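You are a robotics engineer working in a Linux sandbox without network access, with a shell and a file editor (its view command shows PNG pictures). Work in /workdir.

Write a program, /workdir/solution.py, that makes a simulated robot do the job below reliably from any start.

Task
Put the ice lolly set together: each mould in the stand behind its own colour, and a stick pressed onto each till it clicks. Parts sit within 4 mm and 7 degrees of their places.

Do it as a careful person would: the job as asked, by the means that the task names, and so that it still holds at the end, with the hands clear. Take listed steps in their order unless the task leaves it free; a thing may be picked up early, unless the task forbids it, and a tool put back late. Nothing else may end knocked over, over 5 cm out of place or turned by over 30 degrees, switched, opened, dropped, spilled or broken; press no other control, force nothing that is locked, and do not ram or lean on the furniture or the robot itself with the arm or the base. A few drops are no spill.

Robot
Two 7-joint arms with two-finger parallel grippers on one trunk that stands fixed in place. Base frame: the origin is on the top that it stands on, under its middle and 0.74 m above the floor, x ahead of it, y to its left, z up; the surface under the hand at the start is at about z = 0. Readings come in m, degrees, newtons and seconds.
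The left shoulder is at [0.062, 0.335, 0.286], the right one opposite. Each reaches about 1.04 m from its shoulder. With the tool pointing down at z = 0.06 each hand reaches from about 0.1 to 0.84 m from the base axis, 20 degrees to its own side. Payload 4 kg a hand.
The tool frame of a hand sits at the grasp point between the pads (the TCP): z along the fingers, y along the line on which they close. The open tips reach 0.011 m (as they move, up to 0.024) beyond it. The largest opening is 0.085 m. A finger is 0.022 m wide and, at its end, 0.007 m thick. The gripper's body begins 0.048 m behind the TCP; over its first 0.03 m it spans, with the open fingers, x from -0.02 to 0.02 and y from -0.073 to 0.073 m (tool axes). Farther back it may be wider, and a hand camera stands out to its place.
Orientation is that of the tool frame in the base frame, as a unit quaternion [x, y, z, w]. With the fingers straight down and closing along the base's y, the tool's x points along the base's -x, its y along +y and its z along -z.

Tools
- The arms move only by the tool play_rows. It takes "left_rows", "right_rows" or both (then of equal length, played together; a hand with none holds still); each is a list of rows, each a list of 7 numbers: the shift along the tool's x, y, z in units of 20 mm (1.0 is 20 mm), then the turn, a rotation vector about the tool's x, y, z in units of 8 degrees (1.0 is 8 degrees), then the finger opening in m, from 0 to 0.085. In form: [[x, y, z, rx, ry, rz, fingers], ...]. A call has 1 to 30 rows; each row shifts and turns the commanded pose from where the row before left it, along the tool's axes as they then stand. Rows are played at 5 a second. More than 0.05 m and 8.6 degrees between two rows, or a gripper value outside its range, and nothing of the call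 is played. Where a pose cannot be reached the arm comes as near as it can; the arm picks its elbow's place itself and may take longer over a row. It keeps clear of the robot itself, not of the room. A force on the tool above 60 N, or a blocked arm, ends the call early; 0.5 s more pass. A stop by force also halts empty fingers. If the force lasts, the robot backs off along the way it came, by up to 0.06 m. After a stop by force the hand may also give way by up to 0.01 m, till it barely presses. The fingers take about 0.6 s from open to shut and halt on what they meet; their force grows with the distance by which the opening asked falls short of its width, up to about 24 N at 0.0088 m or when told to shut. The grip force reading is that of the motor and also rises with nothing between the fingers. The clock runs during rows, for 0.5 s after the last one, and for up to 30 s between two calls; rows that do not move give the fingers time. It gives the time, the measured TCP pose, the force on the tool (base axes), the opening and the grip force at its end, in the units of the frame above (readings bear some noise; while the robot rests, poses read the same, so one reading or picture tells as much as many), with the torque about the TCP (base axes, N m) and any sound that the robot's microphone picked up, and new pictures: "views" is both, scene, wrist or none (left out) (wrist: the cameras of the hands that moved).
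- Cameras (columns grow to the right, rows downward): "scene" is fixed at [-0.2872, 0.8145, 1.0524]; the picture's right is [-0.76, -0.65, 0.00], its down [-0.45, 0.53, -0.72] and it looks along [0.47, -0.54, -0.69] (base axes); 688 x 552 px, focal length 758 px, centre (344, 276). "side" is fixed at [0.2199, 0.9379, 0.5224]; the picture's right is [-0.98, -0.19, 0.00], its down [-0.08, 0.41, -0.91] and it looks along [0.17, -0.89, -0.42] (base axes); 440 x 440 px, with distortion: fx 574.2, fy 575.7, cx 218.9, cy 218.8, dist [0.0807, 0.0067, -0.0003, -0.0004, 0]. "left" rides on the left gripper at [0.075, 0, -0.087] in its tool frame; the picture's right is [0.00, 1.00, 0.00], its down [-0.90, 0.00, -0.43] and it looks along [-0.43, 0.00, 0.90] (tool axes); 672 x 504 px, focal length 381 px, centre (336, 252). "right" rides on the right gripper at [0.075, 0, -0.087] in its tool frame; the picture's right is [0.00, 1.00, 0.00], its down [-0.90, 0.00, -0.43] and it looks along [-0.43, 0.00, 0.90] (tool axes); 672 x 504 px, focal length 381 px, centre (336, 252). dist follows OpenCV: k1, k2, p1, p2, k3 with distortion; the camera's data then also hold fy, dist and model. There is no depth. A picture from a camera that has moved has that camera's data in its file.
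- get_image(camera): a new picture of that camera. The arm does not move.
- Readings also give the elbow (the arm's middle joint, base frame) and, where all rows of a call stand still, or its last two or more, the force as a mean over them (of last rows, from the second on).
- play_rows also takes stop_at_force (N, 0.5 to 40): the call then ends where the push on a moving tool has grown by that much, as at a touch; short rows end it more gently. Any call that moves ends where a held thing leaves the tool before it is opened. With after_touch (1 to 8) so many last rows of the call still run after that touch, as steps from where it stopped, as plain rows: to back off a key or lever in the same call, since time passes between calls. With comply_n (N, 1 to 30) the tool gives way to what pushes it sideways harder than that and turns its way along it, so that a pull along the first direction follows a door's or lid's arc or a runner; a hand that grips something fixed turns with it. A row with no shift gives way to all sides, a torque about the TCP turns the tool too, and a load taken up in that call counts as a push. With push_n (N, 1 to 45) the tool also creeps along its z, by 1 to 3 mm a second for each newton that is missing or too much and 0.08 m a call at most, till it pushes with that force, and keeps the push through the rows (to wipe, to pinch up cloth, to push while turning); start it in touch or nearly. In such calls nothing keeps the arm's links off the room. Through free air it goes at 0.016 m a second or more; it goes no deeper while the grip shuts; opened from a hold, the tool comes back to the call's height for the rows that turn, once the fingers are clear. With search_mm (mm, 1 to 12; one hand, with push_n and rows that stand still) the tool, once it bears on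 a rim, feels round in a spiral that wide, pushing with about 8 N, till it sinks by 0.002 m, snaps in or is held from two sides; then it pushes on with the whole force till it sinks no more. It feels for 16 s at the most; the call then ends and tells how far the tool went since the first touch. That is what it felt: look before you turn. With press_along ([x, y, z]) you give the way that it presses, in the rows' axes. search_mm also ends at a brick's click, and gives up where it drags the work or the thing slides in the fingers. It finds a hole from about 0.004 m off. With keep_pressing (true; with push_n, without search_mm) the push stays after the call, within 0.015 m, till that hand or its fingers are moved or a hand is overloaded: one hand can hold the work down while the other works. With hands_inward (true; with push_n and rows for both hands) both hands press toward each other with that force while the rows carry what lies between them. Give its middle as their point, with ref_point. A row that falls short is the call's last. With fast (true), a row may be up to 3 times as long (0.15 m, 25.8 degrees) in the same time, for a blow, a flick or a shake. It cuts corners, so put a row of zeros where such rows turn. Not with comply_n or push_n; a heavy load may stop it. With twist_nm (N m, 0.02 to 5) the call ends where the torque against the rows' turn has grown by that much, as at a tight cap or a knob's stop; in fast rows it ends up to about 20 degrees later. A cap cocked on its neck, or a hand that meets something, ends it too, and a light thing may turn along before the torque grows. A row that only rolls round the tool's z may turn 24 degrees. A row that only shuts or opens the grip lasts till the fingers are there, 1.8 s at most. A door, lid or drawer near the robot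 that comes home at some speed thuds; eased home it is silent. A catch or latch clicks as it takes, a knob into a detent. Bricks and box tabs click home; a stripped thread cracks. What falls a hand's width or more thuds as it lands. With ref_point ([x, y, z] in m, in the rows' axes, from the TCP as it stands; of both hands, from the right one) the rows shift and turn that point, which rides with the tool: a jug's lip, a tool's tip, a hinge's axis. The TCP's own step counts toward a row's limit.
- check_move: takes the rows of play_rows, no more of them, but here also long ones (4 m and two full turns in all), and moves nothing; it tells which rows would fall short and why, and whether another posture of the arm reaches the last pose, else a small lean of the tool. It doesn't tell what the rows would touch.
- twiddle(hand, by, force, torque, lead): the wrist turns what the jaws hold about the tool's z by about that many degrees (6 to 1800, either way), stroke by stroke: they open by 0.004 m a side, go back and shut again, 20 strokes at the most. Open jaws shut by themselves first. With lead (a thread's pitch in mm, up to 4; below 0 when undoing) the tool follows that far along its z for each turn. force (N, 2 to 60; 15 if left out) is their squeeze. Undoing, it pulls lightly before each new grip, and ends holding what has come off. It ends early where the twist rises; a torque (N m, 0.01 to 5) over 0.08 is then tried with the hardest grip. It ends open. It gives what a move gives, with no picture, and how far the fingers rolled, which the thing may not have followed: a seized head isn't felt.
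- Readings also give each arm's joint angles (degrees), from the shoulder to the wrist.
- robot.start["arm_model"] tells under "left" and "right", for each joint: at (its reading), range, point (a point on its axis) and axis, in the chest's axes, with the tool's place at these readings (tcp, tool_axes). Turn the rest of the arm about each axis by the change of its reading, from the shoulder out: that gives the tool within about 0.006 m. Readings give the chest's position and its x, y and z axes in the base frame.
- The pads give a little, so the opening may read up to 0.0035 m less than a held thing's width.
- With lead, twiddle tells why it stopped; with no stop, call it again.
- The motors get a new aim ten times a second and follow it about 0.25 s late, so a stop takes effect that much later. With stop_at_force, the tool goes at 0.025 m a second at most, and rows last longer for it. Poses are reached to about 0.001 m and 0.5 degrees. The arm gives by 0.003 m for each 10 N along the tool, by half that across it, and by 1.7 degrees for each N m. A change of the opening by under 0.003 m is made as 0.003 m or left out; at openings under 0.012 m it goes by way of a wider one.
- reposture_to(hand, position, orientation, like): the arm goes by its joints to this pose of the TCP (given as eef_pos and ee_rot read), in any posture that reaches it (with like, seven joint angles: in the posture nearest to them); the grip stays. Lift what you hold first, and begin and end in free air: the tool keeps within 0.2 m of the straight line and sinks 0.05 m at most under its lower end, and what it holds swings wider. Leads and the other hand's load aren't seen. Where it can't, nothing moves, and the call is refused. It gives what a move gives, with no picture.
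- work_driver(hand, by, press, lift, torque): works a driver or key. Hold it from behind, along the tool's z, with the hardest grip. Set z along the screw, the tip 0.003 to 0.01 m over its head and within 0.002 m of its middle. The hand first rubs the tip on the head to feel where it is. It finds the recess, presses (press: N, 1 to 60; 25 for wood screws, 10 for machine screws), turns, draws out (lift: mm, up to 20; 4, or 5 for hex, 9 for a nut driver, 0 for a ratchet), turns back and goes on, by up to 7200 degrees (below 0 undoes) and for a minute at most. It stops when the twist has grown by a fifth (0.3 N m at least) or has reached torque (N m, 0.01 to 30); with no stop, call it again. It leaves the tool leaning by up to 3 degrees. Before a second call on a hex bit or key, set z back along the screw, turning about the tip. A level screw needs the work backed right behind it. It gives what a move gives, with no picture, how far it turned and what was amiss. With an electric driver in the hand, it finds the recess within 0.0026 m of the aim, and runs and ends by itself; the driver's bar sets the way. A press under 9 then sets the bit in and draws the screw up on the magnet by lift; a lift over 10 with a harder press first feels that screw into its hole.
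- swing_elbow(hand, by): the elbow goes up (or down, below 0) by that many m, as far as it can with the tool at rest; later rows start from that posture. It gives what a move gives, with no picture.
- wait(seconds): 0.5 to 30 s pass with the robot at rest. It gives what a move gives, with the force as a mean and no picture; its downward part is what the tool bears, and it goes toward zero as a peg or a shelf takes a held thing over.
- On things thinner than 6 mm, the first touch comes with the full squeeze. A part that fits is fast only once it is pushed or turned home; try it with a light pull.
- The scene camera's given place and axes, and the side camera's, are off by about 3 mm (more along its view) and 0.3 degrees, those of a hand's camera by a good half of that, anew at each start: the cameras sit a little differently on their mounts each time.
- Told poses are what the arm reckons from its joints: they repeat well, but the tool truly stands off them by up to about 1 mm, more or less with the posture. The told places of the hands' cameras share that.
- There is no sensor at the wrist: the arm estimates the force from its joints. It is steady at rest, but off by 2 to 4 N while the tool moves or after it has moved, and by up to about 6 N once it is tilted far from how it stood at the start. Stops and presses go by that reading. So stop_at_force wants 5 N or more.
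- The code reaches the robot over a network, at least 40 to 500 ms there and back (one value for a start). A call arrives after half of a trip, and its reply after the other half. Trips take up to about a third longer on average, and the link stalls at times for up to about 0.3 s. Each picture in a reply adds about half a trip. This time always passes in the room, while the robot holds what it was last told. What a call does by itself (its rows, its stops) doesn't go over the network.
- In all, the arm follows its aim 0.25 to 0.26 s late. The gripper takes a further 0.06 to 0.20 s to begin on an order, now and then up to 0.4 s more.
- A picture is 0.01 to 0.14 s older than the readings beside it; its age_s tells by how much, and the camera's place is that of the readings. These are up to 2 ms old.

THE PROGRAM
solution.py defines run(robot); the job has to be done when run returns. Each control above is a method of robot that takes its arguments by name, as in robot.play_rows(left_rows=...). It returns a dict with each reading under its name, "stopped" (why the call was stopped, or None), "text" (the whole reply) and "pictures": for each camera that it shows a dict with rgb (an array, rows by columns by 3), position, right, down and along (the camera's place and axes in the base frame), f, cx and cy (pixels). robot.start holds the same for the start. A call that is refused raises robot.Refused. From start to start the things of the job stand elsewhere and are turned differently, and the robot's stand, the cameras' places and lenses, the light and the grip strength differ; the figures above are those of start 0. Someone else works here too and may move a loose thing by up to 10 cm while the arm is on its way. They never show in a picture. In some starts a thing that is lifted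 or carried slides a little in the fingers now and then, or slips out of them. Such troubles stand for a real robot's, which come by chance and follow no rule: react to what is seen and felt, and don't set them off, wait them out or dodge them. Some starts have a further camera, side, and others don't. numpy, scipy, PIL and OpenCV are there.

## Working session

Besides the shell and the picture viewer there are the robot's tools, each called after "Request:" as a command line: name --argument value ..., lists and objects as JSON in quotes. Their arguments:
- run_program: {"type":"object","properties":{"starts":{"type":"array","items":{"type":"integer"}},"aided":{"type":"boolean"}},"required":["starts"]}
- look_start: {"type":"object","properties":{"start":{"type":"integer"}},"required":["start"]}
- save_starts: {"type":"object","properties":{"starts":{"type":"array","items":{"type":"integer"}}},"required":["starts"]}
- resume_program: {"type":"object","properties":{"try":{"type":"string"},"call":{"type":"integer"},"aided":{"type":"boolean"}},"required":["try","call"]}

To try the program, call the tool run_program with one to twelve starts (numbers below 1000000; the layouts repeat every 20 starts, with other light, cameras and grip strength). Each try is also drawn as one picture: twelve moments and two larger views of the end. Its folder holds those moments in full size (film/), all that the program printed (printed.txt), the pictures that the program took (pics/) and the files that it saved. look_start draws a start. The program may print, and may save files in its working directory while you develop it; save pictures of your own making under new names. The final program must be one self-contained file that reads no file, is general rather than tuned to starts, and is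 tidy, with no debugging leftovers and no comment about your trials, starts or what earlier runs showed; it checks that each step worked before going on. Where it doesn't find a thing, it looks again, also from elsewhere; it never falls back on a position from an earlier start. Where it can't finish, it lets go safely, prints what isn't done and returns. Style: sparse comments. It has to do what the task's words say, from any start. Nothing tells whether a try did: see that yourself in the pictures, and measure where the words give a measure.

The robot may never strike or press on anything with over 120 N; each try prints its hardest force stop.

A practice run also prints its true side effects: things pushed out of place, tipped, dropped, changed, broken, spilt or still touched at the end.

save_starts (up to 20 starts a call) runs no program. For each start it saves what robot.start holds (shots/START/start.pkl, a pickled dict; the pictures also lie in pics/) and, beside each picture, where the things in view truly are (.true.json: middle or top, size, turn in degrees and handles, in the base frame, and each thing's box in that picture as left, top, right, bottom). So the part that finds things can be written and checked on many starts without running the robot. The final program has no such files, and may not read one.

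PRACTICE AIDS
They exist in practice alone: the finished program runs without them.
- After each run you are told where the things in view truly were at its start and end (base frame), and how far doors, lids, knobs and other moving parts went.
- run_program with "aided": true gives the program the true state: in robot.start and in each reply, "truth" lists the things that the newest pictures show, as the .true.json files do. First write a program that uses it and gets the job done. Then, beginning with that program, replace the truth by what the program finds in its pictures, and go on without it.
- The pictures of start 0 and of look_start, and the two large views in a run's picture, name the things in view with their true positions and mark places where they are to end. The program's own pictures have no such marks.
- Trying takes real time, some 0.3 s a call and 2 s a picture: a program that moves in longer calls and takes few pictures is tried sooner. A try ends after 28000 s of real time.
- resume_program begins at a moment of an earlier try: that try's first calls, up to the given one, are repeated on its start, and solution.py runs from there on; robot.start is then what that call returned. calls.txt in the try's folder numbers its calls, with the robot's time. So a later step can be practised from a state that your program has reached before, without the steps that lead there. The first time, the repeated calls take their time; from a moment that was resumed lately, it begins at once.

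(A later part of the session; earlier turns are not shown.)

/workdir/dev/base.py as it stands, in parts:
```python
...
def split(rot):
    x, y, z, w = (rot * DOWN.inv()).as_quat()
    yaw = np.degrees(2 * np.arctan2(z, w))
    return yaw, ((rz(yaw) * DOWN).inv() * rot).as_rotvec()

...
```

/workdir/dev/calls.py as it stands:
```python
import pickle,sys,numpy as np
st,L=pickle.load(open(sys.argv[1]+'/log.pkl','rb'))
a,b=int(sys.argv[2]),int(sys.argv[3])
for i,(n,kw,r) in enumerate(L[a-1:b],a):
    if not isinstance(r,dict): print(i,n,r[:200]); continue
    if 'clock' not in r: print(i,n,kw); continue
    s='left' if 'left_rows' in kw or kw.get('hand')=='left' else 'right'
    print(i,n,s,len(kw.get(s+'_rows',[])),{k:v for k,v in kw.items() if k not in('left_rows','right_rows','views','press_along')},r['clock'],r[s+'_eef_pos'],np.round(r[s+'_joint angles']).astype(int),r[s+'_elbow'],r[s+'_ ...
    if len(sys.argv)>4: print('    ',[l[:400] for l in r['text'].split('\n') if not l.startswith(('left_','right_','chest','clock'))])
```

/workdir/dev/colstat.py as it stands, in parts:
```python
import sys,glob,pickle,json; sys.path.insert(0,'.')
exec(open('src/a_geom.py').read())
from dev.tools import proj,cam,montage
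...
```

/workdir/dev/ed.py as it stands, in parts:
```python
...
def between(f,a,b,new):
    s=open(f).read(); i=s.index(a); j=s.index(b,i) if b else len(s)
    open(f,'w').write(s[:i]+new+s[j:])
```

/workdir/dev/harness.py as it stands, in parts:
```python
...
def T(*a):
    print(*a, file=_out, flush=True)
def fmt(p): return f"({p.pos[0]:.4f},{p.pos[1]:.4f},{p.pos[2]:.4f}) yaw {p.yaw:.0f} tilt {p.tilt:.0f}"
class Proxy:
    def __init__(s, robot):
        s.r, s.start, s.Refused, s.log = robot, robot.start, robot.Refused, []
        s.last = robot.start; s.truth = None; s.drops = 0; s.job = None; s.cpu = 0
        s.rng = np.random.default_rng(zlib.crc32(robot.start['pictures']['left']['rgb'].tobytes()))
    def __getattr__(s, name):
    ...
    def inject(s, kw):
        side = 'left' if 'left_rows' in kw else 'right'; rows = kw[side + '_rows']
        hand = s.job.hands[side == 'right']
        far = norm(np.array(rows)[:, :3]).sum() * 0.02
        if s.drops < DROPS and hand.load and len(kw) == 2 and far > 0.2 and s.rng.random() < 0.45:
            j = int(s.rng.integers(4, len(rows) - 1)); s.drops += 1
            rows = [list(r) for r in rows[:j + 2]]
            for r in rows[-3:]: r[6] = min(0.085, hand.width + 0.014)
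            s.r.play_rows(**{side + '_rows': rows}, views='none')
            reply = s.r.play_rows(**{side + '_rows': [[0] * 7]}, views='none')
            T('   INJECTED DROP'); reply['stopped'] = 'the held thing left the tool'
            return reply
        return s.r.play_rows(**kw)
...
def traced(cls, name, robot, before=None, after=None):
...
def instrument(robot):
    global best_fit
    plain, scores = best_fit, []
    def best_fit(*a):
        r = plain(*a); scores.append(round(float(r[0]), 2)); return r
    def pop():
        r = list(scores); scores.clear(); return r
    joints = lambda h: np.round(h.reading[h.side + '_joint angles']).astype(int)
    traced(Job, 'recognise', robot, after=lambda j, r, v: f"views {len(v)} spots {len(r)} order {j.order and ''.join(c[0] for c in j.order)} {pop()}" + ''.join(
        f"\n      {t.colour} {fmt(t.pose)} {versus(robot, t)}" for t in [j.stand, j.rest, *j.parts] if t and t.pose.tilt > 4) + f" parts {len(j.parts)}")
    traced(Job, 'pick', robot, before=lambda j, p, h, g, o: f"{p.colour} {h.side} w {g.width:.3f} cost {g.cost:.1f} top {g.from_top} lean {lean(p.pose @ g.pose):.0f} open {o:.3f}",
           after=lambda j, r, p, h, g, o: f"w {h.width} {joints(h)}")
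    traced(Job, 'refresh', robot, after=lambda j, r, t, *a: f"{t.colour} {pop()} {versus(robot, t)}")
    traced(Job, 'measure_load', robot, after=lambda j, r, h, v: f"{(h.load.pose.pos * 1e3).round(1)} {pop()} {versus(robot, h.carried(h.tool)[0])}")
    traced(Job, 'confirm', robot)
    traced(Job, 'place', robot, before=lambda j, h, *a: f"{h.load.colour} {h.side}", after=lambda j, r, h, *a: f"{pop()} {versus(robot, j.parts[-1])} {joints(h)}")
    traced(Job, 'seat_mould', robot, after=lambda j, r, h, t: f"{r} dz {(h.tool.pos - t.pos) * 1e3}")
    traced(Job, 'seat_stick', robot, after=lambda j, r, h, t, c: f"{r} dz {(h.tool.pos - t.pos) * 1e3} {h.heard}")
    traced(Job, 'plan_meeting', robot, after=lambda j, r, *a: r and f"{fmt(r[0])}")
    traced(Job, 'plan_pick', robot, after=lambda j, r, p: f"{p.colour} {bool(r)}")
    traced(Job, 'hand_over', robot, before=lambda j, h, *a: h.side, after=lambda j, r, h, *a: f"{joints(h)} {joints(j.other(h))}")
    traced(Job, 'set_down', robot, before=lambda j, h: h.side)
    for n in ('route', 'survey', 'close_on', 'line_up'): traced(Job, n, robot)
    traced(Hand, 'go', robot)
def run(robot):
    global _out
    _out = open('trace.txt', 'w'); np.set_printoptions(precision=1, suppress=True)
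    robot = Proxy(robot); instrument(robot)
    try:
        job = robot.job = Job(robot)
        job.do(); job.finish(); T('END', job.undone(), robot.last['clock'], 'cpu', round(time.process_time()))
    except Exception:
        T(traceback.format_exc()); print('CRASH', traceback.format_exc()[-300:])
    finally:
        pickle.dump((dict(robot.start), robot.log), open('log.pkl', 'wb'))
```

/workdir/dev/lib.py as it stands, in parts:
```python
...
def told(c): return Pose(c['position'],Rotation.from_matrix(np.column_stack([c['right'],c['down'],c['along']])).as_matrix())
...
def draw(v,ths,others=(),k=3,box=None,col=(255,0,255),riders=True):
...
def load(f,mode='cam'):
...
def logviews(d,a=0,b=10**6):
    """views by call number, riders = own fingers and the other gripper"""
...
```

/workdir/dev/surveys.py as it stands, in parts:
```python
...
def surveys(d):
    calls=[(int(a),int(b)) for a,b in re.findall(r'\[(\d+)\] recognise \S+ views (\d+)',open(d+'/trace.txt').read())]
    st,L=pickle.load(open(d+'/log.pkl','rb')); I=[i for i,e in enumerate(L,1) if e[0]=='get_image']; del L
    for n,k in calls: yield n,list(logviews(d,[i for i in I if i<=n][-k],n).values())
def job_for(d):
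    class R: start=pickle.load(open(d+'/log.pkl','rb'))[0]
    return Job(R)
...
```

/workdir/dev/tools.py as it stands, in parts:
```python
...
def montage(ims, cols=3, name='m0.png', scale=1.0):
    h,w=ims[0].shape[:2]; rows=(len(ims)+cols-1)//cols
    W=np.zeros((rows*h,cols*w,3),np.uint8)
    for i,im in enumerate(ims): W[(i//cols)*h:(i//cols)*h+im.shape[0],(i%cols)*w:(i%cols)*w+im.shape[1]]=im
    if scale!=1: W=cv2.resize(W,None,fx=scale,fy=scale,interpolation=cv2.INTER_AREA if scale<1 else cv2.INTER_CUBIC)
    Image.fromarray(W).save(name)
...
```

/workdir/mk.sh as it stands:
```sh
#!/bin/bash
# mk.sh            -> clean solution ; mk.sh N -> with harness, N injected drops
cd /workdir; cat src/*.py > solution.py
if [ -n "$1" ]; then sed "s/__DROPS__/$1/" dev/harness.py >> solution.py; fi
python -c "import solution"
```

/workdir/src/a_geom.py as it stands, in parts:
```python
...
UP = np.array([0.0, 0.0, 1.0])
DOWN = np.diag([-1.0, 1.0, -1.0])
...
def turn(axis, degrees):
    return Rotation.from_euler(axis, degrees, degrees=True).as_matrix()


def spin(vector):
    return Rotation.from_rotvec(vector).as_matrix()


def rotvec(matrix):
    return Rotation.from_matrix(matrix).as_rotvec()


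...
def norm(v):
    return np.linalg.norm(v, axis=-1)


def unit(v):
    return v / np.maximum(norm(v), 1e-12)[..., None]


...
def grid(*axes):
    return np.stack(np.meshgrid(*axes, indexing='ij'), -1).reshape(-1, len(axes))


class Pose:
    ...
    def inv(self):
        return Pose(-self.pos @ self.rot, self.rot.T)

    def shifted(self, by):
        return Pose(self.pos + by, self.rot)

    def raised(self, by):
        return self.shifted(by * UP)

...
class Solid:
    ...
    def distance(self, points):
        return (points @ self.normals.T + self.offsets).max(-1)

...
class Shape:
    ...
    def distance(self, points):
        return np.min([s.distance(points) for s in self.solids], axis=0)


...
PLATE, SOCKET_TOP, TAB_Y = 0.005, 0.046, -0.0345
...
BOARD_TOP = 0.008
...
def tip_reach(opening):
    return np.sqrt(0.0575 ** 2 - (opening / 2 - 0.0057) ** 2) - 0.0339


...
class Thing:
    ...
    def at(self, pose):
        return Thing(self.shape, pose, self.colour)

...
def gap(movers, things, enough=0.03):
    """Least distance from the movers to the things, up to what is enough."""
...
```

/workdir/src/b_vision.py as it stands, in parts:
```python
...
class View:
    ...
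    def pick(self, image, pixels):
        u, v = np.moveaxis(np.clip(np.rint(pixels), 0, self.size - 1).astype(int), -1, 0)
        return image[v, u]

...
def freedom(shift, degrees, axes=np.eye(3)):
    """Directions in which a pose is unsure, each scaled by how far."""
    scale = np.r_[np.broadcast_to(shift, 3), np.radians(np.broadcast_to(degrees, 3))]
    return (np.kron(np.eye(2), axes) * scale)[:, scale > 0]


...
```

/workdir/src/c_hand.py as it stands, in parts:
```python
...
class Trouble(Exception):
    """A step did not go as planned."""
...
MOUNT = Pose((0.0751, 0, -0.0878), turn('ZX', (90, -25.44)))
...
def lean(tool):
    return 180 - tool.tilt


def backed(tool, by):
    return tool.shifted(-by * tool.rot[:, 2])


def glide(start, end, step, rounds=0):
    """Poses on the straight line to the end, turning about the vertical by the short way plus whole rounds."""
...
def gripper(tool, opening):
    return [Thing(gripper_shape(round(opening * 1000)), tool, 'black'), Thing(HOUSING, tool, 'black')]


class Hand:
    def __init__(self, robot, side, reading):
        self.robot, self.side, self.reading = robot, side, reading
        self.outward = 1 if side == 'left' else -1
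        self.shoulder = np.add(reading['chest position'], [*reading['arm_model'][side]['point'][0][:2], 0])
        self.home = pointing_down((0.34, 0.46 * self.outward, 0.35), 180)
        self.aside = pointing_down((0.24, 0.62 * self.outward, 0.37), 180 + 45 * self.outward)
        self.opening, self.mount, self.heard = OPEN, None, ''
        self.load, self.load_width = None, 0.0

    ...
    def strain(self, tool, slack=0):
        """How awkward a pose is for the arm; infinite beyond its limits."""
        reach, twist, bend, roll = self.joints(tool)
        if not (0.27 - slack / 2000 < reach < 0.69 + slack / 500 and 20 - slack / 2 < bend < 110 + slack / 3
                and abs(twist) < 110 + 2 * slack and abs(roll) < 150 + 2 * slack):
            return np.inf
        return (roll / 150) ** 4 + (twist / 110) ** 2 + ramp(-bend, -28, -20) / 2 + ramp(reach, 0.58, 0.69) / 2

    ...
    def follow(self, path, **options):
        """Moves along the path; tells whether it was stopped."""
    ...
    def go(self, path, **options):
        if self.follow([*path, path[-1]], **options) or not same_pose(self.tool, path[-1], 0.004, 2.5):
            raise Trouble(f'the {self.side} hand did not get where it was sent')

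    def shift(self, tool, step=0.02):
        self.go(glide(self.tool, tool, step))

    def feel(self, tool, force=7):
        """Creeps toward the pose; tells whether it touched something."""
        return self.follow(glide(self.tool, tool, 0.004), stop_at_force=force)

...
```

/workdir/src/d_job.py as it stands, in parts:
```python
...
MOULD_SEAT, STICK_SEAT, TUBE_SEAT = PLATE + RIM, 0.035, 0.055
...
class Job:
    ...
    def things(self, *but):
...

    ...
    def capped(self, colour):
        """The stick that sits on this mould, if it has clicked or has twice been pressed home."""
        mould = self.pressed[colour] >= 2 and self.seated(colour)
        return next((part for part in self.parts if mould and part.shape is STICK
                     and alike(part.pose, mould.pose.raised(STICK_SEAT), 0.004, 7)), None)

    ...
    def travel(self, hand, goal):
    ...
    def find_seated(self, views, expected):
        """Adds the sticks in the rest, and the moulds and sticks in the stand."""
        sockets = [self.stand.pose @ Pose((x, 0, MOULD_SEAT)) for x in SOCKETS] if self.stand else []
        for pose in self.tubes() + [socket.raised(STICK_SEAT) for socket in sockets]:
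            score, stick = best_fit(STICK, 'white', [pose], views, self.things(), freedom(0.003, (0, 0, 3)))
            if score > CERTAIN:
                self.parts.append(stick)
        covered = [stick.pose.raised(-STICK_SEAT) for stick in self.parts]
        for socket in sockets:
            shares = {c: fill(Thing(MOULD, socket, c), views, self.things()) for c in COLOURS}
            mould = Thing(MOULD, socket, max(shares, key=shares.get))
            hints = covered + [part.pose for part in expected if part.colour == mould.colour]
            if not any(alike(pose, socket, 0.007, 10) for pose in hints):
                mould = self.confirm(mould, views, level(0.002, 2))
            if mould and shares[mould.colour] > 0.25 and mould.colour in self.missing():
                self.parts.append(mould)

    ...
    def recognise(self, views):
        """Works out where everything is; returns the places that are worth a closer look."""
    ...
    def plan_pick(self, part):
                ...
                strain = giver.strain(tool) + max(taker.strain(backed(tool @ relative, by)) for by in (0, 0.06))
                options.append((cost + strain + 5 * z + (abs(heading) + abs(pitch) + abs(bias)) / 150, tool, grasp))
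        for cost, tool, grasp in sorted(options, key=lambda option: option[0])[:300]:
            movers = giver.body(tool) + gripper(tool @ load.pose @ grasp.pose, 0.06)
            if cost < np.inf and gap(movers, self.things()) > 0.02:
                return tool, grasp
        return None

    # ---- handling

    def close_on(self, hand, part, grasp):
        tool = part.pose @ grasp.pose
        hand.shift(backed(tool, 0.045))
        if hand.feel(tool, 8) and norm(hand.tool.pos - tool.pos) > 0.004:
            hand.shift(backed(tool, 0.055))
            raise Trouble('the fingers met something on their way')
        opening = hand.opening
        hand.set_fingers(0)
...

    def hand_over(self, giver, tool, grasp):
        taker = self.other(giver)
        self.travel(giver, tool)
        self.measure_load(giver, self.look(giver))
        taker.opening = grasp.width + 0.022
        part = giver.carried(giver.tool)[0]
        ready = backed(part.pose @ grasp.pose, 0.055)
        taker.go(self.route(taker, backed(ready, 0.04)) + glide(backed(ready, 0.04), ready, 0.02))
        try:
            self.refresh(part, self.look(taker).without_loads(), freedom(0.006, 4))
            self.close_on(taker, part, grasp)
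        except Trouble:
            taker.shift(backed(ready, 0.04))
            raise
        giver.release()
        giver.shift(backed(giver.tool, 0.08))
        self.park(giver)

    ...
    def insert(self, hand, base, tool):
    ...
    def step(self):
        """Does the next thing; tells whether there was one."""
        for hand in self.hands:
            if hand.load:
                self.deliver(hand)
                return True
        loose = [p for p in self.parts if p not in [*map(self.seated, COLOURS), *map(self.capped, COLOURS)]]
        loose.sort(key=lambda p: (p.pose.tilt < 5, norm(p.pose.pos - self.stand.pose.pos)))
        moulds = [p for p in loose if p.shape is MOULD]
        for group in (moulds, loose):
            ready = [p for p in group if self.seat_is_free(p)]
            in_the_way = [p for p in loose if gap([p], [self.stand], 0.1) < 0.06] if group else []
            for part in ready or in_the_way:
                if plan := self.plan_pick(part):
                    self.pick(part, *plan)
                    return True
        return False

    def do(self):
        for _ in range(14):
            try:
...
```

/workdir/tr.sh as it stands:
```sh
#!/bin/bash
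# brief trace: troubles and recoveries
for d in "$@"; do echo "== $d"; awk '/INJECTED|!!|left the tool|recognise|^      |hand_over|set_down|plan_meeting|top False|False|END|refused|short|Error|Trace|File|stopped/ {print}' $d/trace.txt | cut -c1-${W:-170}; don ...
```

```bash
cd /workdir && cat > /tmp/e4.py <<'EOF'
import sys; sys.path.insert(0,'.')
from dev.ed import sub, between
G='src/a_geom.py'; V='src/b_vision.py'; J='src/d_job.py'; H='src/c_hand.py'
sub(J,("mould.pose.raised(STICK_SEAT), 0.004, 7)), None)","mould.pose.raised(STICK_SEAT), 0.007, 7)), None)"),
("freedom(0.003, (0, 0, 3)))","freedom(0.0025, (0, 0, 3)))"),
("""    # ---- handling
""","""    def plan_drag(self, part):
        \"\"\"A shift toward open space, and a pose in which shut fingertips bear on the part to make it.\"\"\"
        others, skin = self.things(part, self.table, self.board), part.pose(part.shape.skin)

        def gain(move):
            gaps = [gap([part.at(part.pose.shifted(t * move).raised(0.003))], others) for t in (0.2, 0.5, 1)]
            return gaps[-1] + 3 * min(gaps) - 0.1 * abs(part.pose.pos[0] + move[0] - self.board.pose.pos[0])

        for move in sorted((0.045 * turn('z', a)[:, 0] for a in range(0, 360, 20)), key=gain, reverse=True)[:6]:
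            spot = skin[np.argmax(skin[:, 2] - 0.6 * norm((skin - part.pose.pos - 0.1 * move)[:, :2]))]
            options = []
            for angle, yaw in grid((0, 15, 30), range(0, 360, 20)):
                rot = spin(np.radians(angle) * unit(np.cross(UP, move))) @ turn('z', yaw) @ DOWN
                tool = backed(Pose(spot, rot), tip_reach(0))
                options += [(hand.strain(tool) + hand.strain(tool.shifted(move).raised(0.05)) + angle / 30
                             + 2 * norm(spot - hand.shoulder), hand, tool) for hand in self.hands]
            for cost, hand, tool in sorted(options, key=lambda option: option[0]):
                way = [backed(tool, 0.05), tool, tool.shifted(move / 2), tool.shifted(move)]
                if cost < np.inf and all(gap(gripper(pose, 0), others) > 0.004 for pose in way):
                    return hand, tool, move
        return None

    # ---- handling
"""),
("""    def hand_over(self, giver""","""    def drag(self, hand, tool, move):
        self.failures['drag'] += 1
        hand.opening = 0.0
        self.travel(hand, backed(tool, 0.05))
        if hand.feel(backed(tool, -0.008), 5):
            hand.follow(glide(hand.tool, hand.tool.shifted(move), 0.004), push_n=5)
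        hand.shift(backed(hand.tool, 0.06))
        raise Trouble('a part had to be drawn clear')

    def hand_over(self, giver"""),
("""            for part in ready or in_the_way:
                if plan := self.plan_pick(part):
                    self.pick(part, *plan)
                    return True
""","""            for part in ready or in_the_way:
                if plan := self.plan_pick(part):
                    self.pick(part, *plan)
                    return True
            for part in ready or in_the_way:
                if plan := self.failures['drag'] < 6 and self.plan_drag(part):
                    self.drag(*plan)
"""))
sub('dev/harness.py',("""    traced(Job, 'set_down'""","""    traced(Job, 'plan_drag', robot, after=lambda j, r, p: f"{p.colour} " + (f"{r[0].side} {fmt(r[1])} {r[2] * 1e3}" if r else 'None'))
    traced(Job, 'drag', robot)
    traced(Job, 'set_down'"""),
("""zlib.crc32(robot.start['pictures']['left']['rgb'].tobytes())""","""zlib.crc32(b''.join(p['rgb'].tobytes() for p in robot.start['pictures'].values()))"""),
("""    robot = Proxy(robot); instrument(robot)
""","""    robot = Proxy(robot); instrument(robot)
    if 'arm_model' not in robot.start:
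        robot.start = {'arm_model': __ARM__, **robot.start}
"""))
import pickle
a=pickle.load(open('shots/0/start.pkl','rb'))['arm_model']
arm={s:{'point':[list(map(float,a[s]['point'][0]))]} for s in ('left','right')}
sub('dev/harness.py',("__ARM__",repr(arm)))
sub('tr.sh',("|hand_over|","|hand_over|drag|"))
EOF
python /tmp/e4.py && ./mk.sh 0 && sed -n '108,130p' runs/010_start102/calls.txt | cut -c1-110; sed -n '112,120p' runs/010_start105/calls.txt | cut -c1-110
```

```text
108 255.1 s play_rows
109 256.1 s play_rows
110 257.7 s play_rows
111 263.0 s play_rows
112 266.2 s play_rows
113 267.4 s play_rows
114 270.4 s play_rows
115 270.5 s get_image
116 274.6 s play_rows
117 274.7 s get_image
118 277.9 s play_rows
119 277.9 s get_image
120 282.1 s play_rows
121 285.1 s play_rows
122 285.2 s get_image
123 294.2 s play_rows
124 300.8 s play_rows
125 300.9 s get_image
126 305.6 s play_rows
127 305.7 s get_image
128 310.5 s play_rows
129 310.6 s get_image
130 327.6 s play_rows
112 291.4 s play_rows
113 294.5 s play_rows
114 295.7 s play_rows
115 301.2 s play_rows
116 305.1 s play_rows
117 306.3 s play_rows
118 312.7 s play_rows
119 315.8 s play_rows
120 315.9 s get_image
```

Request:
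resume_program --try "010_start102" --call 113 --aided true

```text
start 102: the program ran to its end; ended at 831 s after 202 calls; force stops 0; side effects: none; picture: runs/011_start102/film.png
truly, at the start (base frame, m): lolly stand middle [0.305, 0.083, 0.031], turned 17.0 degrees; red lolly mould middle [0.345, 0.36, 0.052], turned -90.0 degrees; yellow lolly mould middle [0.253, 0.243, 0.052], turned -24.0 degrees; green lolly mould middle [0.23, 0.35, 0.052], turned -90.0 degrees; purple lolly mould middle [0.35, 0.26, 0.052], turned -90.0 degrees; lolly stick middle [0.22, -0.21, 0.063], turned 0.0 degrees; lolly stick middle [0.267, -0.21, 0.063], turned 0.0 degrees; lolly stick middle [0.313, -0.21, 0.063], turned 0.0 degrees; lolly stick middle [0.36, -0.21, 0.063], turned 0.0 degrees; lolly set leaflet middle [0.538, 0.25, 0.133], turned -90.0 degrees; stick rest middle [0.29, -0.21, 0.039], turned -90.0 degrees; teal prep board middle [0.29, 0.05, 0.004], turned -90.0 degrees
truly, at the end (base frame, m): lolly stand middle [0.305, 0.082, 0.031], turned 18.0 degrees; red lolly mould middle [0.229, 0.057, 0.057], turned -162.0 degrees; yellow lolly mould middle [0.279, 0.074, 0.057], turned 18.0 degrees; green lolly mould middle [0.331, 0.091, 0.057], turned -162.0 degrees; purple lolly mould middle [0.383, 0.108, 0.057], turned -162.0 degrees; lolly stick middle [0.383, 0.108, 0.092], turned 18.0 degrees; lolly stick middle [0.279, 0.074, 0.092], turned 18.0 degrees; lolly stick middle [0.229, 0.057, 0.093], turned 17.0 degrees; lolly stick middle [0.331, 0.091, 0.092], turned 18.0 degrees; lolly set leaflet middle [0.538, 0.25, 0.133], turned -90.0 degrees; stick rest middle [0.291, -0.21, 0.039], turned -90.0 degrees
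Looking again: a part had to be drawn clear.
Looking again: a part had to be drawn clear.
Looking again: a part had to be drawn clear.
Looking again: the left hand did not get where it was sent.
The set is put together.
```

Request:
resume_program --try "010_start105" --call 117 --aided true

```text
start 105: the program ran to its end; ended at 525 s after 91 calls; force stops 0; side effects: none; picture: runs/012_start105/film.png
truly, at the start (base frame, m): lolly stand middle [0.282, 0.147, 0.031], turned 2.0 degrees; red lolly mould middle [0.345, 0.41, 0.052], turned -90.0 degrees; yellow lolly mould middle [0.244, 0.334, 0.052], turned -123.0 degrees; green lolly mould middle [0.23, 0.4, 0.052], turned -90.0 degrees; purple lolly mould middle [0.35, 0.31, 0.052], turned -90.0 degrees; lolly stick middle [0.22, -0.16, 0.063], turned 0.0 degrees; lolly stick middle [0.267, -0.16, 0.063], turned 0.0 degrees; lolly stick middle [0.313, -0.16, 0.063], turned 0.0 degrees; lolly stick middle [0.36, -0.16, 0.063], turned 0.0 degrees; lolly set leaflet middle [0.554, 0.278, 0.133], turned -91.0 degrees; teal prep board middle [0.29, 0.1, 0.004], turned -90.0 degrees; stick rest middle [0.29, -0.16, 0.039], turned -90.0 degrees
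truly, at the end (base frame, m): lolly stand middle [0.282, 0.147, 0.031], turned 2.0 degrees; red lolly mould middle [0.202, 0.144, 0.057], turned -177.0 degrees; yellow lolly mould middle [0.255, 0.146, 0.057], turned -177.0 degrees; green lolly mould middle [0.309, 0.149, 0.057], turned -178.0 degrees; purple lolly mould middle [0.363, 0.151, 0.057], turned 2.0 degrees; lolly stick middle [0.309, 0.149, 0.092], turned 2.0 degrees; lolly stick middle [0.202, 0.144, 0.092], turned 3.0 degrees; lolly stick middle [0.255, 0.146, 0.092], turned 3.0 degrees; lolly stick middle [0.363, 0.151, 0.093], turned 2.0 degrees; lolly set leaflet middle [0.554, 0.278, 0.133], turned -91.0 degrees; stick rest middle [0.29, -0.16, 0.039], turned -90.0 degrees
The set is put together.
```

```bash
cd /workdir && ./tr.sh runs/011_start102 runs/012_start105 | grep -v "'snap'" | sed -E 's/(order [a-zA-Z]+) \[.*/\1/' | cut -c1-220; grep -n "pick\|place" runs/012_start105/trace.txt | head -8 | cut -c1-150
```

```text
== runs/011_start102
  [9] recognise 5.7s views 4 spots 1 order rygp
      red (0.3378,0.0366,0.0272) yaw 38 tilt 86 err [ 1.8 -0.4  3.2] tilt 87 parts 8
  [16] recognise 9.0s views 7 spots 1 order rygp
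      red (0.3365,0.0357,0.0239) yaw 34 tilt 88 err [ 0.5 -1.3 -0.1] tilt 87 parts 8
  [16] plan_pick 2.8s red False
  [16] plan_drag 0.1s red left (0.3369,0.0329,0.0593) yaw 0 tilt 180 [  7.8 -44.3   0. ]
  !! [20] drag Trouble('a part had to be drawn clear')
  [30] recognise 5.7s views 4 spots 1 order rygp
      red (0.3376,0.0364,0.0278) yaw 38 tilt 87 err [0.6 0.4 2.8] tilt 87 parts 8
  [37] recognise 8.7s views 7 spots 1 order rygp
      red (0.3366,0.0359,0.0253) yaw 35 tilt 88 err [ 0.6 -1.1  1.3] tilt 87 parts 8
  [37] plan_pick 2.1s red False
  [37] plan_drag 0.1s red left (0.3372,0.0329,0.0607) yaw 0 tilt 180 [  7.8 -44.3   0. ]
  !! [43] drag Trouble('a part had to be drawn clear')
  [52] recognise 5.0s views 4 spots 1 order rygp
      red (0.3376,0.0359,0.0272) yaw 37 tilt 86 err [ 1.6 -1.1  3.2] tilt 87 parts 8
  [59] recognise 7.0s views 7 spots 1 order rygp
      red (0.3365,0.0357,0.0249) yaw 37 tilt 88 err [ 0.5 -1.3  0.9] tilt 87 parts 8
  [59] plan_pick 1.5s red False
  [59] plan_drag 0.1s red left (0.3372,0.0324,0.0601) yaw 0 tilt 180 [  7.8 -44.3   0. ]
  !! [63] drag Trouble('a part had to be drawn clear')
  [72] recognise 4.5s views 4 spots 1 order rygp
      red (0.3458,0.0149,0.0298) yaw 112 tilt 88 err [ 0.8 -0.1  1.8] tilt 88 parts 8
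  [80] recognise 7.4s views 7 spots 1 order rygp
      red (0.3446,0.0146,0.0287) yaw 113 tilt 89 err [-0.4 -0.4  0.7] tilt 88 parts 8
534s [80] pick red left w 0.024 cost 2.3 top False lean 3 open 0.046
  !! [84] go Trouble('the left hand did not get where it was sent')
  [94] recognise 4.5s views 4 spots 1 order rygp
      red (0.3461,0.0150,0.0305) yaw 112 tilt 88 err [1.1 0.  2.5] tilt 88 parts 8
  [101] recognise 9.1s views 7 spots 1 order rygp
      red (0.3448,0.0146,0.0293) yaw 113 tilt 88 err [-0.2 -0.4  1.3] tilt 88 parts 8
608s [101] pick red left w 0.024 cost 2.6 top False lean 3 open 0.046
  [107] plan_meeting 3.1s (0.3500,0.1200,0.2000) yaw -120 tilt 125
633s [107] hand_over left
  [118] hand_over 0.5s [  6  -1  31 100   0  81  25] [ 42  14 -18 111   8  30  -4]
  [201] recognise 2.6s views 4 spots 0 order rygp
END [] 830.8 cpu 91
== runs/012_start105
  [10] recognise 9.3s views 4 spots 1 order rygp
      white (0.2139,0.0942,0.0551) yaw -177 tilt 18 err [-2.1  1.2  0.1] tilt 20 parts 8
  [18] recognise 8.6s views 7 spots 1 order rygp
      white (0.2153,0.0933,0.0554) yaw 4 tilt 20 err [-0.7  0.3  0.4] tilt 20 parts 8
  [90] recognise 2.6s views 4 spots 0 order rygp
END [] 525.1 cpu 26
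5:  [18] plan_pick 0.3s white True
6:362s [18] pick white left w 0.012 cost 0.3 top True lean 1 open 0.034
8:  [23] pick 0.2s w 0.0119 [ 68  19  18 135 -14  29  48]
9:383s [23] place white left
14:  [32] place 0.3s [0.52] err [-0.7 -1.1 -0. ] tilt 0 dyaw -0.5 [ 78  13  18 119   5  66  25]
15:  [32] plan_pick 0.0s white True
16:399s [32] pick white right w 0.012 cost 0.0 top True lean 0 open 0.034
18:  [37] pick 0.1s w 0.0119 [ 23  20 -14 129  10  32  46]
```

```bash
cd /workdir && python dev/calls.py runs/011_start102 17 20 t | cut -c1-300; python dev/calls.py runs/011_start102 60 63 t | cut -c1-300;  python dev/calls.py runs/011_start102 81 84 t | cut -c1-330
```

```text
17 play_rows left 23 {} 330.0 [0.3372, 0.0327, 0.1089] [ 52  28   7 111  -5  41  -2] [0.1891, 0.1758, 0.6552] [1.8, 0.8, -3.6] 0.0 
     ["left joints allow a turn about the tool's z of: [250.0, -230.0]"]
18 play_rows left 15 {'stop_at_force': 5} 333.5 [0.3369, 0.0327, 0.0617] [ 51  34   6 113  -6  33  -2] [0.2129, 0.151, 0.6349] [0.1, 1.6, -0.9] 0.0 stopped in row 14 (left hand): the force on the to
     ["left joints allow a turn about the tool's z of: [240.0, -230.0]", "stopped in row 14 (left hand): the force on the tool changed by as much as was asked; the commanded pose now lies on the row's line, as far along as the tool got"]
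19 play_rows left 12 {'push_n': 5} 336.5 [0.345, -0.0117, 0.0487] [ 54  39   6 106  -6  36  -5] [0.219, 0.1199, 0.614] [1.7, 0.3, -3.2] 0.0 
     ["left joints allow a turn about the tool's z of: [240.0, -220.0]"]
20 play_rows left 5 {} 338.1 [0.3455, -0.0112, 0.109] [ 54  32   6 103  -5  45  -6] [0.195, 0.151, 0.6421] [0.2, 1.1, -2.9] 0.0 
     ["left joints allow a turn about the tool's z of: [240.0, -220.0]"]
60 play_rows left 22 {} 480.6 [0.3375, 0.0327, 0.1099] [ 50  28   4 111  -2  41  -5] [0.193, 0.1822, 0.657] [-0.3, 0.1, -1.6] 0.0 
     ["left joints allow a turn about the tool's z of: [240.0, -230.0]"]
61 play_rows left 15 {'stop_at_force': 5} 484.2 [0.3374, 0.0325, 0.0619] [ 48  34   2 113  -3  33  -4] [0.22, 0.1578, 0.6351] [-1.0, 0.1, -2.1] 0.0 stopped in row 15 (left hand): the force on the to
     ["left joints allow a turn about the tool's z of: [240.0, -230.0]", "stopped in row 15 (left hand): the force on the tool changed by as much as was asked; the commanded pose now lies on the row's line, as far along as the tool got"]
62 play_rows left 12 {'push_n': 5} 487.1 [0.3452, -0.0113, 0.0471] [ 52  39   3 106  -3  35  -7] [0.2279, 0.126, 0.6139] [-1.0, 2.0, -3.1] 0.0 
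     ["left joints allow a turn about the tool's z of: [240.0, -220.0]"]
63 play_rows left 5 {} 488.8 [0.3459, -0.0121, 0.1071] [ 52  32   3 103  -2  44  -8] [0.203, 0.1562, 0.641] [1.0, 1.6, -3.8] 0.0 
     ["left joints allow a turn about the tool's z of: [240.0, -220.0]"]
81 play_rows left 22 {} 547.2 [0.3386, 0.4604, 0.3483] [ 90 -42  63 100  37 100 -28] [0.067, 0.608, 0.6021] [0.2, 2.5, -4.0] 0.0459 
     ["left joints allow a turn about the tool's z of: [220.0, -190.0]"]
82 reposture_to left 0 {'hand': 'left', 'position': [0.34, 0.46, 0.35], 'like': [-25, 0, 0, 100, 0, 80, 25], 'orientation': [1.0, -6.123233995736766e-17, 0.0, 0.0]} 553.0 [0.3395, 0.46, 0.35] [-17  -1   8  99   0  81  25] [0.0541, 0.334, 0.707] [-0.9, 0.6, -3.5] 0.0459 
     []
83 play_rows left 30 {} 559.8 [0.3251, 0.0027, 0.1924] [ 30  27 -32  99  17  61  92] [0.2261, 0.241, 0.6619] [-0.1, 0.1, -0.4] 0.0459 
     ["left joints allow a turn about the tool's z of: [130.0, -350.0]"]
84 play_rows left 5 {} 561.5 [0.3248, 0.0018, 0.101] [ 33  35 -28 106  24  47  86] [0.2641, 0.2042, 0.6319] [-0.4, 0.7, -0.8] 0.0459 
     ["left joints allow a turn about the tool's z of: [130.0, -340.0]"]
```

```bash
cd /workdir && cat > /tmp/t12.py <<'EOF'
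exec(open('dev/lib.py').read())
for d in ['runs/011_start102','runs/010_start103','runs/010_start107']:
  st,L=pickle.load(open(d+'/log.pkl','rb')); last=st; E=[]
  for i,(n,kw,r) in enumerate(L,1):
    if not isinstance(r,dict) or 'clock' not in r: continue
    if n=='play_rows' and len(kw)==2 and not r['stopped']:
        s='left' if 'left_rows' in kw else 'right'; p=tool(last,s)
        for row in kw[s+'_rows']: p=p@Pose(np.array(row[:3])*.02,spin(np.radians(8)*np.array(row[3:6])))
        q=tool(r,s); e=(norm(q.pos-p.pos)*1e3,np.degrees(norm(rotvec(q.rot.T@p.rot)))); E.append(e)
        if e[0]>2.2 or e[1]>1: print(d,i,len(kw[s+'_rows']),np.round(e,1),(q.pos-p.pos)*1e3)
    last=r
  print(np.percentile(E,[50,90,99],axis=0))
EOF
python /tmp/t12.py
```

```text
runs/011_start102 11 30 [2.9 0.4] [ 2.5157 -0.7894  1.2   ]
runs/011_start102 53 18 [2.6 0.4] [-2.4 -0.4 -0.9]
runs/011_start102 70 17 [2.4 0.2] [-2.1 -0.1  1.2]
runs/011_start102 81 22 [2.2 0.6] [-1.4  0.4 -1.7]
runs/011_start102 83 30 [3.5 0.4] [-0.2341 -1.4786  3.164 ]
runs/011_start102 92 17 [2.2 0.3] [2.1 0.6 0.4]
runs/011_start102 111 23 [2.3 0.5] [2.2686 0.4445 0.3721]
runs/011_start102 147 19 [2.4 0.2] [-0.6368 -0.1301 -2.302 ]
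runs/011_start102 176 30 [2.3 0.2] [ 1.8563  0.1642 -1.2825]
[[0.728  0.2476]
 [1.734  0.4325]
 [2.8424 0.5571]]
runs/010_start103 140 26 [3.  0.5] [1.4483 0.5346 2.589 ]
[[0.6837 0.2547]
 [1.3415 0.4393]
 [2.0787 0.5262]]
runs/010_start107 62 21 [2.3 0.3] [-0.1  1.8 -1.5]
runs/010_start107 119 17 [2.2 0.5] [1.6 0.3 1.5]
runs/010_start107 123 23 [2.6 0.2] [-2.4048  0.036  -1.    ]
runs/010_start107 129 25 [2.8 0.6] [-1.7247 -0.5171 -2.1573]
runs/010_start107 153 30 [2.4 0.5] [-2.289  -0.6979 -0.1   ]
runs/010_start107 188 19 [2.4 0.3] [-2.376  -0.0739  0.3933]
runs/010_start107 283 17 [2.5 0.3] [-1.6  0.3 -1.9]
[[0.8059 0.2605]
 [1.7804 0.4666]
 [2.5328 0.6066]]
```

```bash
cd /workdir && cat > /tmp/t13.py <<'EOF'
exec(open('dev/lib.py').read())
for d in ['runs/011_start102']:
  st,L=pickle.load(open(d+'/log.pkl','rb')); last=st
  for i,(n,kw,r) in enumerate(L[:125],1):
    if not isinstance(r,dict): continue
    if n=='get_image':
        s=kw['camera']; c=r['pictures'][s]; m=tool(last,s).inv()@told(c)
        if i<8: print({k:v for k,v in c.items() if k!='rgb'}, list(r))
        print(i,s,(m.pos*1e3).round(1),np.degrees(rotvec(MOUNT.rot.T@m.rot)).round(2), end=' | ')
    if 'clock' in r: last=r
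EOF
python /tmp/t13.py | cut -c1-3500
```

```text
{'position': array([0.4548, 0.289 , 0.4279]), 'right': array([-0.0026, -1.    ,  0.0006]), 'down': array([-0.9028,  0.0025,  0.43  ]), 'along': array([-0.43  ,  0.0006, -0.9028]), 'f': 380.6, 'cx': 336.0, 'cy': 252.0, 'age_s': 0.035} ['stopped', 'text', 'taken', 'truth', 'pictures']
2 left [ 75.3   0.1 -88.2] [-0.03  0.06 -0.06] | {'position': array([ 0.4553, -0.2526,  0.4266]), 'right': array([-0.0051, -1.    , -0.0028]), 'down': array([-0.9036,  0.0035,  0.4284]), 'along': array([-0.4284,  0.0047, -0.9036]), 'f': 380.6, 'cx': 336.0, 'cy': 252.0, 'age_s': 0.037} ['stopped', 'text', 'taken', 'truth', 'pictures']
4 right [ 75.9   0.6 -87.5] [-0.04  0.08 -0.01] | {'position': array([0.4356, 0.0704, 0.4272]), 'right': array([-0.0008, -1.    , -0.0009]), 'down': array([-0.9031,  0.0003,  0.4295]), 'along': array([-0.4295,  0.0011, -0.9031]), 'f': 380.6, 'cx': 336.0, 'cy': 252.0, 'age_s': 0.03} ['stopped', 'text', 'taken', 'truth', 'pictures']
6 left [ 75.4   0.2 -88.3] [ 0.    0.09 -0.04] | 9 right [ 75.5   0.6 -87.6] [0.05 0.03 0.06] | 12 left [ 75.   -0.5 -88. ] [-0.18 -0.06 -0.07] | 14 left [ 75.6   0.3 -88.2] [ 0.   -0.09  0.01] | 16 left [ 74.8   0.6 -88.3] [0.01 0.02 0.04] | 22 left [ 75.5   0.  -88.1] [-0.05  0.03 -0.05] | 24 right [ 75.3   0.7 -87.3] [0.03 0.06 0.08] | 26 left [ 75.2   0.  -88.3] [-0.    0.07  0.01] | 30 right [ 76.    0.9 -87.5] [ 0.    0.03 -0.01] | 33 left [ 74.7  -0.2 -88.4] [-0.04 -0.   -0.  ] | 35 left [ 75.4  -0.1 -88.3] [ 0.09  0.03 -0.03] | 37 left [ 74.9   0.2 -88. ] [-0.08  0.11 -0.04] | 45 left [ 75.    0.4 -88.5] [0.08 0.   0.01] | 47 right [ 75.5   1.2 -87.5] [-0.01  0.01  0.03] | 49 left [ 75.3  -0.  -88.2] [0.05 0.03 0.01] | 52 right [ 75.8   0.7 -87.8] [-0.    0.01 -0.01] | 55 left [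 74.9  -0.5 -88.4] [-0.06 -0.06 -0.04] | 57 left [ 75.5   0.2 -88. ] [-0.03  0.01 -0.04] | 59 left [ 74.7   0.4 -88.4] [-0.11  0.09  0.13] | 65 left [ 75.2   0.1 -88.1] [-0.    0.08  0.01] | 67 right [ 75.3   0.9 -87.9] [ 0.07 -0.04  0.01] | 69 left [ 75.3   0.3 -88.3] [ 0.04  0.03 -0.09] | 72 right [ 75.8   0.5 -87.4] [-0.05  0.07  0.04] | 76 left [ 74.5  -0.3 -88.2] [-0.05 -0.06 -0.03] | 78 left [ 75.5   0.1 -88.4] [ 0.03 -0.08  0.01] | 80 left [ 74.7   0.5 -88.4] [-0.03  0.08 -0.12] | 87 left [ 75.3   0.1 -88.2] [-0.03  0.02 -0.  ] | 89 right [ 75.8   0.4 -87.6] [-0.03  0.08 -0.03] | 91 left [ 75.3   0.1 -88.2] [0.03 0.06 0.02] | 94 right [ 75.5   0.6 -87.5] [ 0.    0.06 -0.05] | 97 left [ 74.9  -0.4 -88.5] [-0.15 -0.03 -0.13] | 99 left [ 75.3  -0.  -88.1] [ 0.03  0.04 -0.06] | 101 left [ 74.8   0.6 -88.2] [-0.06  0.06 -0.02] | 104 left [ 74.9  -0.1 -88.5] [-0.1  -0.07 -0.01] | 110 left [ 74.3   0.5 -87.8] [-0.05  0.    0.07] | 112 right [ 74.6   0.7 -87.5] [ 0.01  0.07 -0.05] | 120 right [ 74.1   0.4 -87.4] [-0.08  0.07 -0.04] | 123 right [ 74.1   0.2 -87.7] [-0.06  0.05 -0.04] | 
```

```bash
cd /workdir && cat > /tmp/e5.py <<'EOF'
import sys; sys.path.insert(0,'.')
from dev.ed import sub, between
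G='src/a_geom.py'; V='src/b_vision.py'; J='src/d_job.py'; H='src/c_hand.py'
sub(H,("path[-1], 0.004, 2.5)","path[-1], 0.007, 3)"))
between(J,"    def plan_drag(","    # ---- handling",'''    def plan_stroke(self, part, contact, way):
        """A hand, and the two poses between which its shut fingertips pass through the contact."""
        others, options = self.things(part), []
        if min(thing.distance(contact - 0.022 * way) for thing in self.things(part, self.table, self.board, self.stand)) < 0:
            return None
        for tilt, heading, yaw in [(0, 0, yaw) for yaw in range(0, 360, 15)] + [*grid([20], range(0, 360, 90), range(0, 360, 30))]:
            rot = turn('ZYZ', (heading, tilt, yaw - heading)) @ DOWN
            start, end = (backed(Pose(contact + by * way, rot), tip_reach(0)) for by in (-0.022, 0.035))
            options += [(hand.strain(backed(start, 0.05)) + hand.strain(backed(end, 0.05)) + tilt / 20
                         + 2 * norm(contact - hand.shoulder), hand, start, end) for hand in self.hands]
        for cost, hand, start, end in sorted(options, key=lambda option: option[0]):
            if (cost < np.inf and all(gap(gripper(backed(start, by), 0), [part, *others]) > 0.0025 for by in (0, 0.03))
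                    and all(gap(gripper(tool, 0), others) > 0.0025 for tool in glide(start, end, 0.02))):
                return hand, start, end
        return None

    def plan_shove(self, part):
        """A stroke that shoves a part toward open space."""
        others = self.things(part, self.table, self.board)
        middle = np.r_[part.pose.pos[:2], max(part.pose.pos[2] - 0.008, BOARD_TOP + PLATE + 0.005)]

        def gain(way):
            gaps = [gap([part.at(part.pose.shifted(by * way + 0.003 * UP))], others) for by in (0.01, 0.02, 0.045)]
            return gaps[-1] + 3 * min(gaps) - 0.1 * abs((middle + 0.045 * way - self.board.pose.pos)[0])

        for way in sorted((turn('z', yaw)[:, 0] for yaw in range(0, 360, 15)), key=gain, reverse=True)[:16]:
            for offset in (0, 0.012, -0.012, 0.024, -0.024):
                line = middle + offset * np.cross(UP, way) + np.arange(-0.06, 0.04, 0.002)[:, None] * way
                inside = line[part.distance(line + 0.004 * UP) < 0.001]
                if stroke := len(inside) > 1 and self.plan_stroke(part, inside[0], way):
                    return stroke
        return None

''')
between(J,"    def drag(","    def hand_over(",'''    def shove(self, hand, start, end):
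        self.failures['shove'] += 1
        hand.opening = 0.0
        self.travel(hand, backed(start, 0.05))
        if not hand.feel(start):
            hand.feel(end, 10)
        hand.shift(backed(hand.tool.shifted(0.1 * (start.pos - end.pos)), 0.06))
        raise Trouble('a part had to be pushed clear')

''')
sub(J,("""self.failures['drag'] < 6 and self.plan_drag(part):
                    self.drag(*plan)""","""self.failures['shove'] < 6 and self.plan_shove(part):
                    self.shove(*plan)"""),
("""        if min(thing.distance(contact - 0.022 * way) for thing in self.things(part, self.table, self.board, self.stand)) < 0:
""","""        if min(thing.distance(contact - 0.022 * way + 0.01 * UP) for thing in others) < 0.009:
"""))
sub('dev/harness.py',("'plan_drag'","'plan_shove'"),("{r[2] * 1e3}","{(r[2].pos - r[1].pos) * 1e3}"),("'drag'","'shove'"))
sub('tr.sh',("|drag|","|shove|"))
EOF
python /tmp/e5.py && cat > /tmp/t14.py <<'EOF'
exec(open('dev/surveys.py').read().split("if __name__")[0])
d='runs/011_start102'
j=job_for(d)
V=list(logviews(d,1,16).values())
j.recognise(V)
p=j.parts[-1]; print(p.pose.pos,p.pose.rot[:,2],j.stand.pose.yaw)
t=time.time(); r=j.plan_shove(p); print(time.time()-t, r[0].side, r[1].pos, r[2].pos, lean(r[1]), r[1].yaw)
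montage([draw(v,[gripper(r[1],0)[0]],k=1,riders=False) for v in V[4:7]],3)
EOF
python /tmp/t14.py && ./mk.sh 0
```

```text
[0.3365 0.0357 0.0239] [0.8931 0.4478 0.0432] 17.160528016400594
0.2478184700012207 left [0.3959 0.0611 0.0413] [0.3556 0.0208 0.0413] 0.0 0.0
```

Request:
resume_program --try "010_start102" --call 113 --aided true

```text
start 102: the program ran to its end; ended at 613 s after 140 calls; force stops 0; side effects: none; picture: runs/013_start102/film.png
truly, at the start (base frame, m): lolly stand middle [0.305, 0.083, 0.031], turned 17.0 degrees; red lolly mould middle [0.345, 0.36, 0.052], turned -90.0 degrees; yellow lolly mould middle [0.253, 0.243, 0.052], turned -24.0 degrees; green lolly mould middle [0.23, 0.35, 0.052], turned -90.0 degrees; purple lolly mould middle [0.35, 0.26, 0.052], turned -90.0 degrees; lolly stick middle [0.22, -0.21, 0.063], turned 0.0 degrees; lolly stick middle [0.267, -0.21, 0.063], turned 0.0 degrees; lolly stick middle [0.313, -0.21, 0.063], turned 0.0 degrees; lolly stick middle [0.36, -0.21, 0.063], turned 0.0 degrees; lolly set leaflet middle [0.538, 0.25, 0.133], turned -90.0 degrees; stick rest middle [0.29, -0.21, 0.039], turned -90.0 degrees; teal prep board middle [0.29, 0.05, 0.004], turned -90.0 degrees
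truly, at the end (base frame, m): lolly stand middle [0.305, 0.083, 0.031], turned 18.0 degrees; red lolly mould middle [0.228, 0.059, 0.057], turned -162.0 degrees; yellow lolly mould middle [0.28, 0.074, 0.057], turned 18.0 degrees; green lolly mould middle [0.331, 0.092, 0.057], turned -163.0 degrees; purple lolly mould middle [0.383, 0.108, 0.057], turned -163.0 degrees; lolly stick middle [0.383, 0.108, 0.093], turned 17.0 degrees; lolly stick middle [0.28, 0.074, 0.092], turned 17.0 degrees; lolly stick middle [0.228, 0.059, 0.092], turned 17.0 degrees; lolly stick middle [0.331, 0.092, 0.092], turned 18.0 degrees; lolly set leaflet middle [0.538, 0.25, 0.133], turned -90.0 degrees; stick rest middle [0.29, -0.21, 0.039], turned -90.0 degrees
Looking again: a part had to be pushed clear.
The set is put together.
```

```bash
cd /workdir
sed -i 's/s.rng.random() < 0.45/s.rng.random() < 0.3/' dev/harness.py; rm -rf runs/003* runs/004* runs/006* runs/007* runs/011* ; ./mk.sh 4
cat > dev/verdict.py <<'EOF'
# one line per harness run: judged from the last truths in the log
import sys,pickle,re,numpy as np
for d in sys.argv[1:]:
    t=open(d+'/trace.txt').read()
    print(d[5:], 'inj',t.count('INJECTED'),'real',len(re.findall(r'stopped in row.*left the tool',t)),'handovers',len(re.findall(r'hand_over \d',t)), re.findall(r'END.*',t), [x[:70] for x in re.findall(r'!! (.*)',t) if 'slipped' not in x], re.findall(r'\[\d+\] seat_\w+ \S+ False',t))
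EOF
```

```text
(no output)
```

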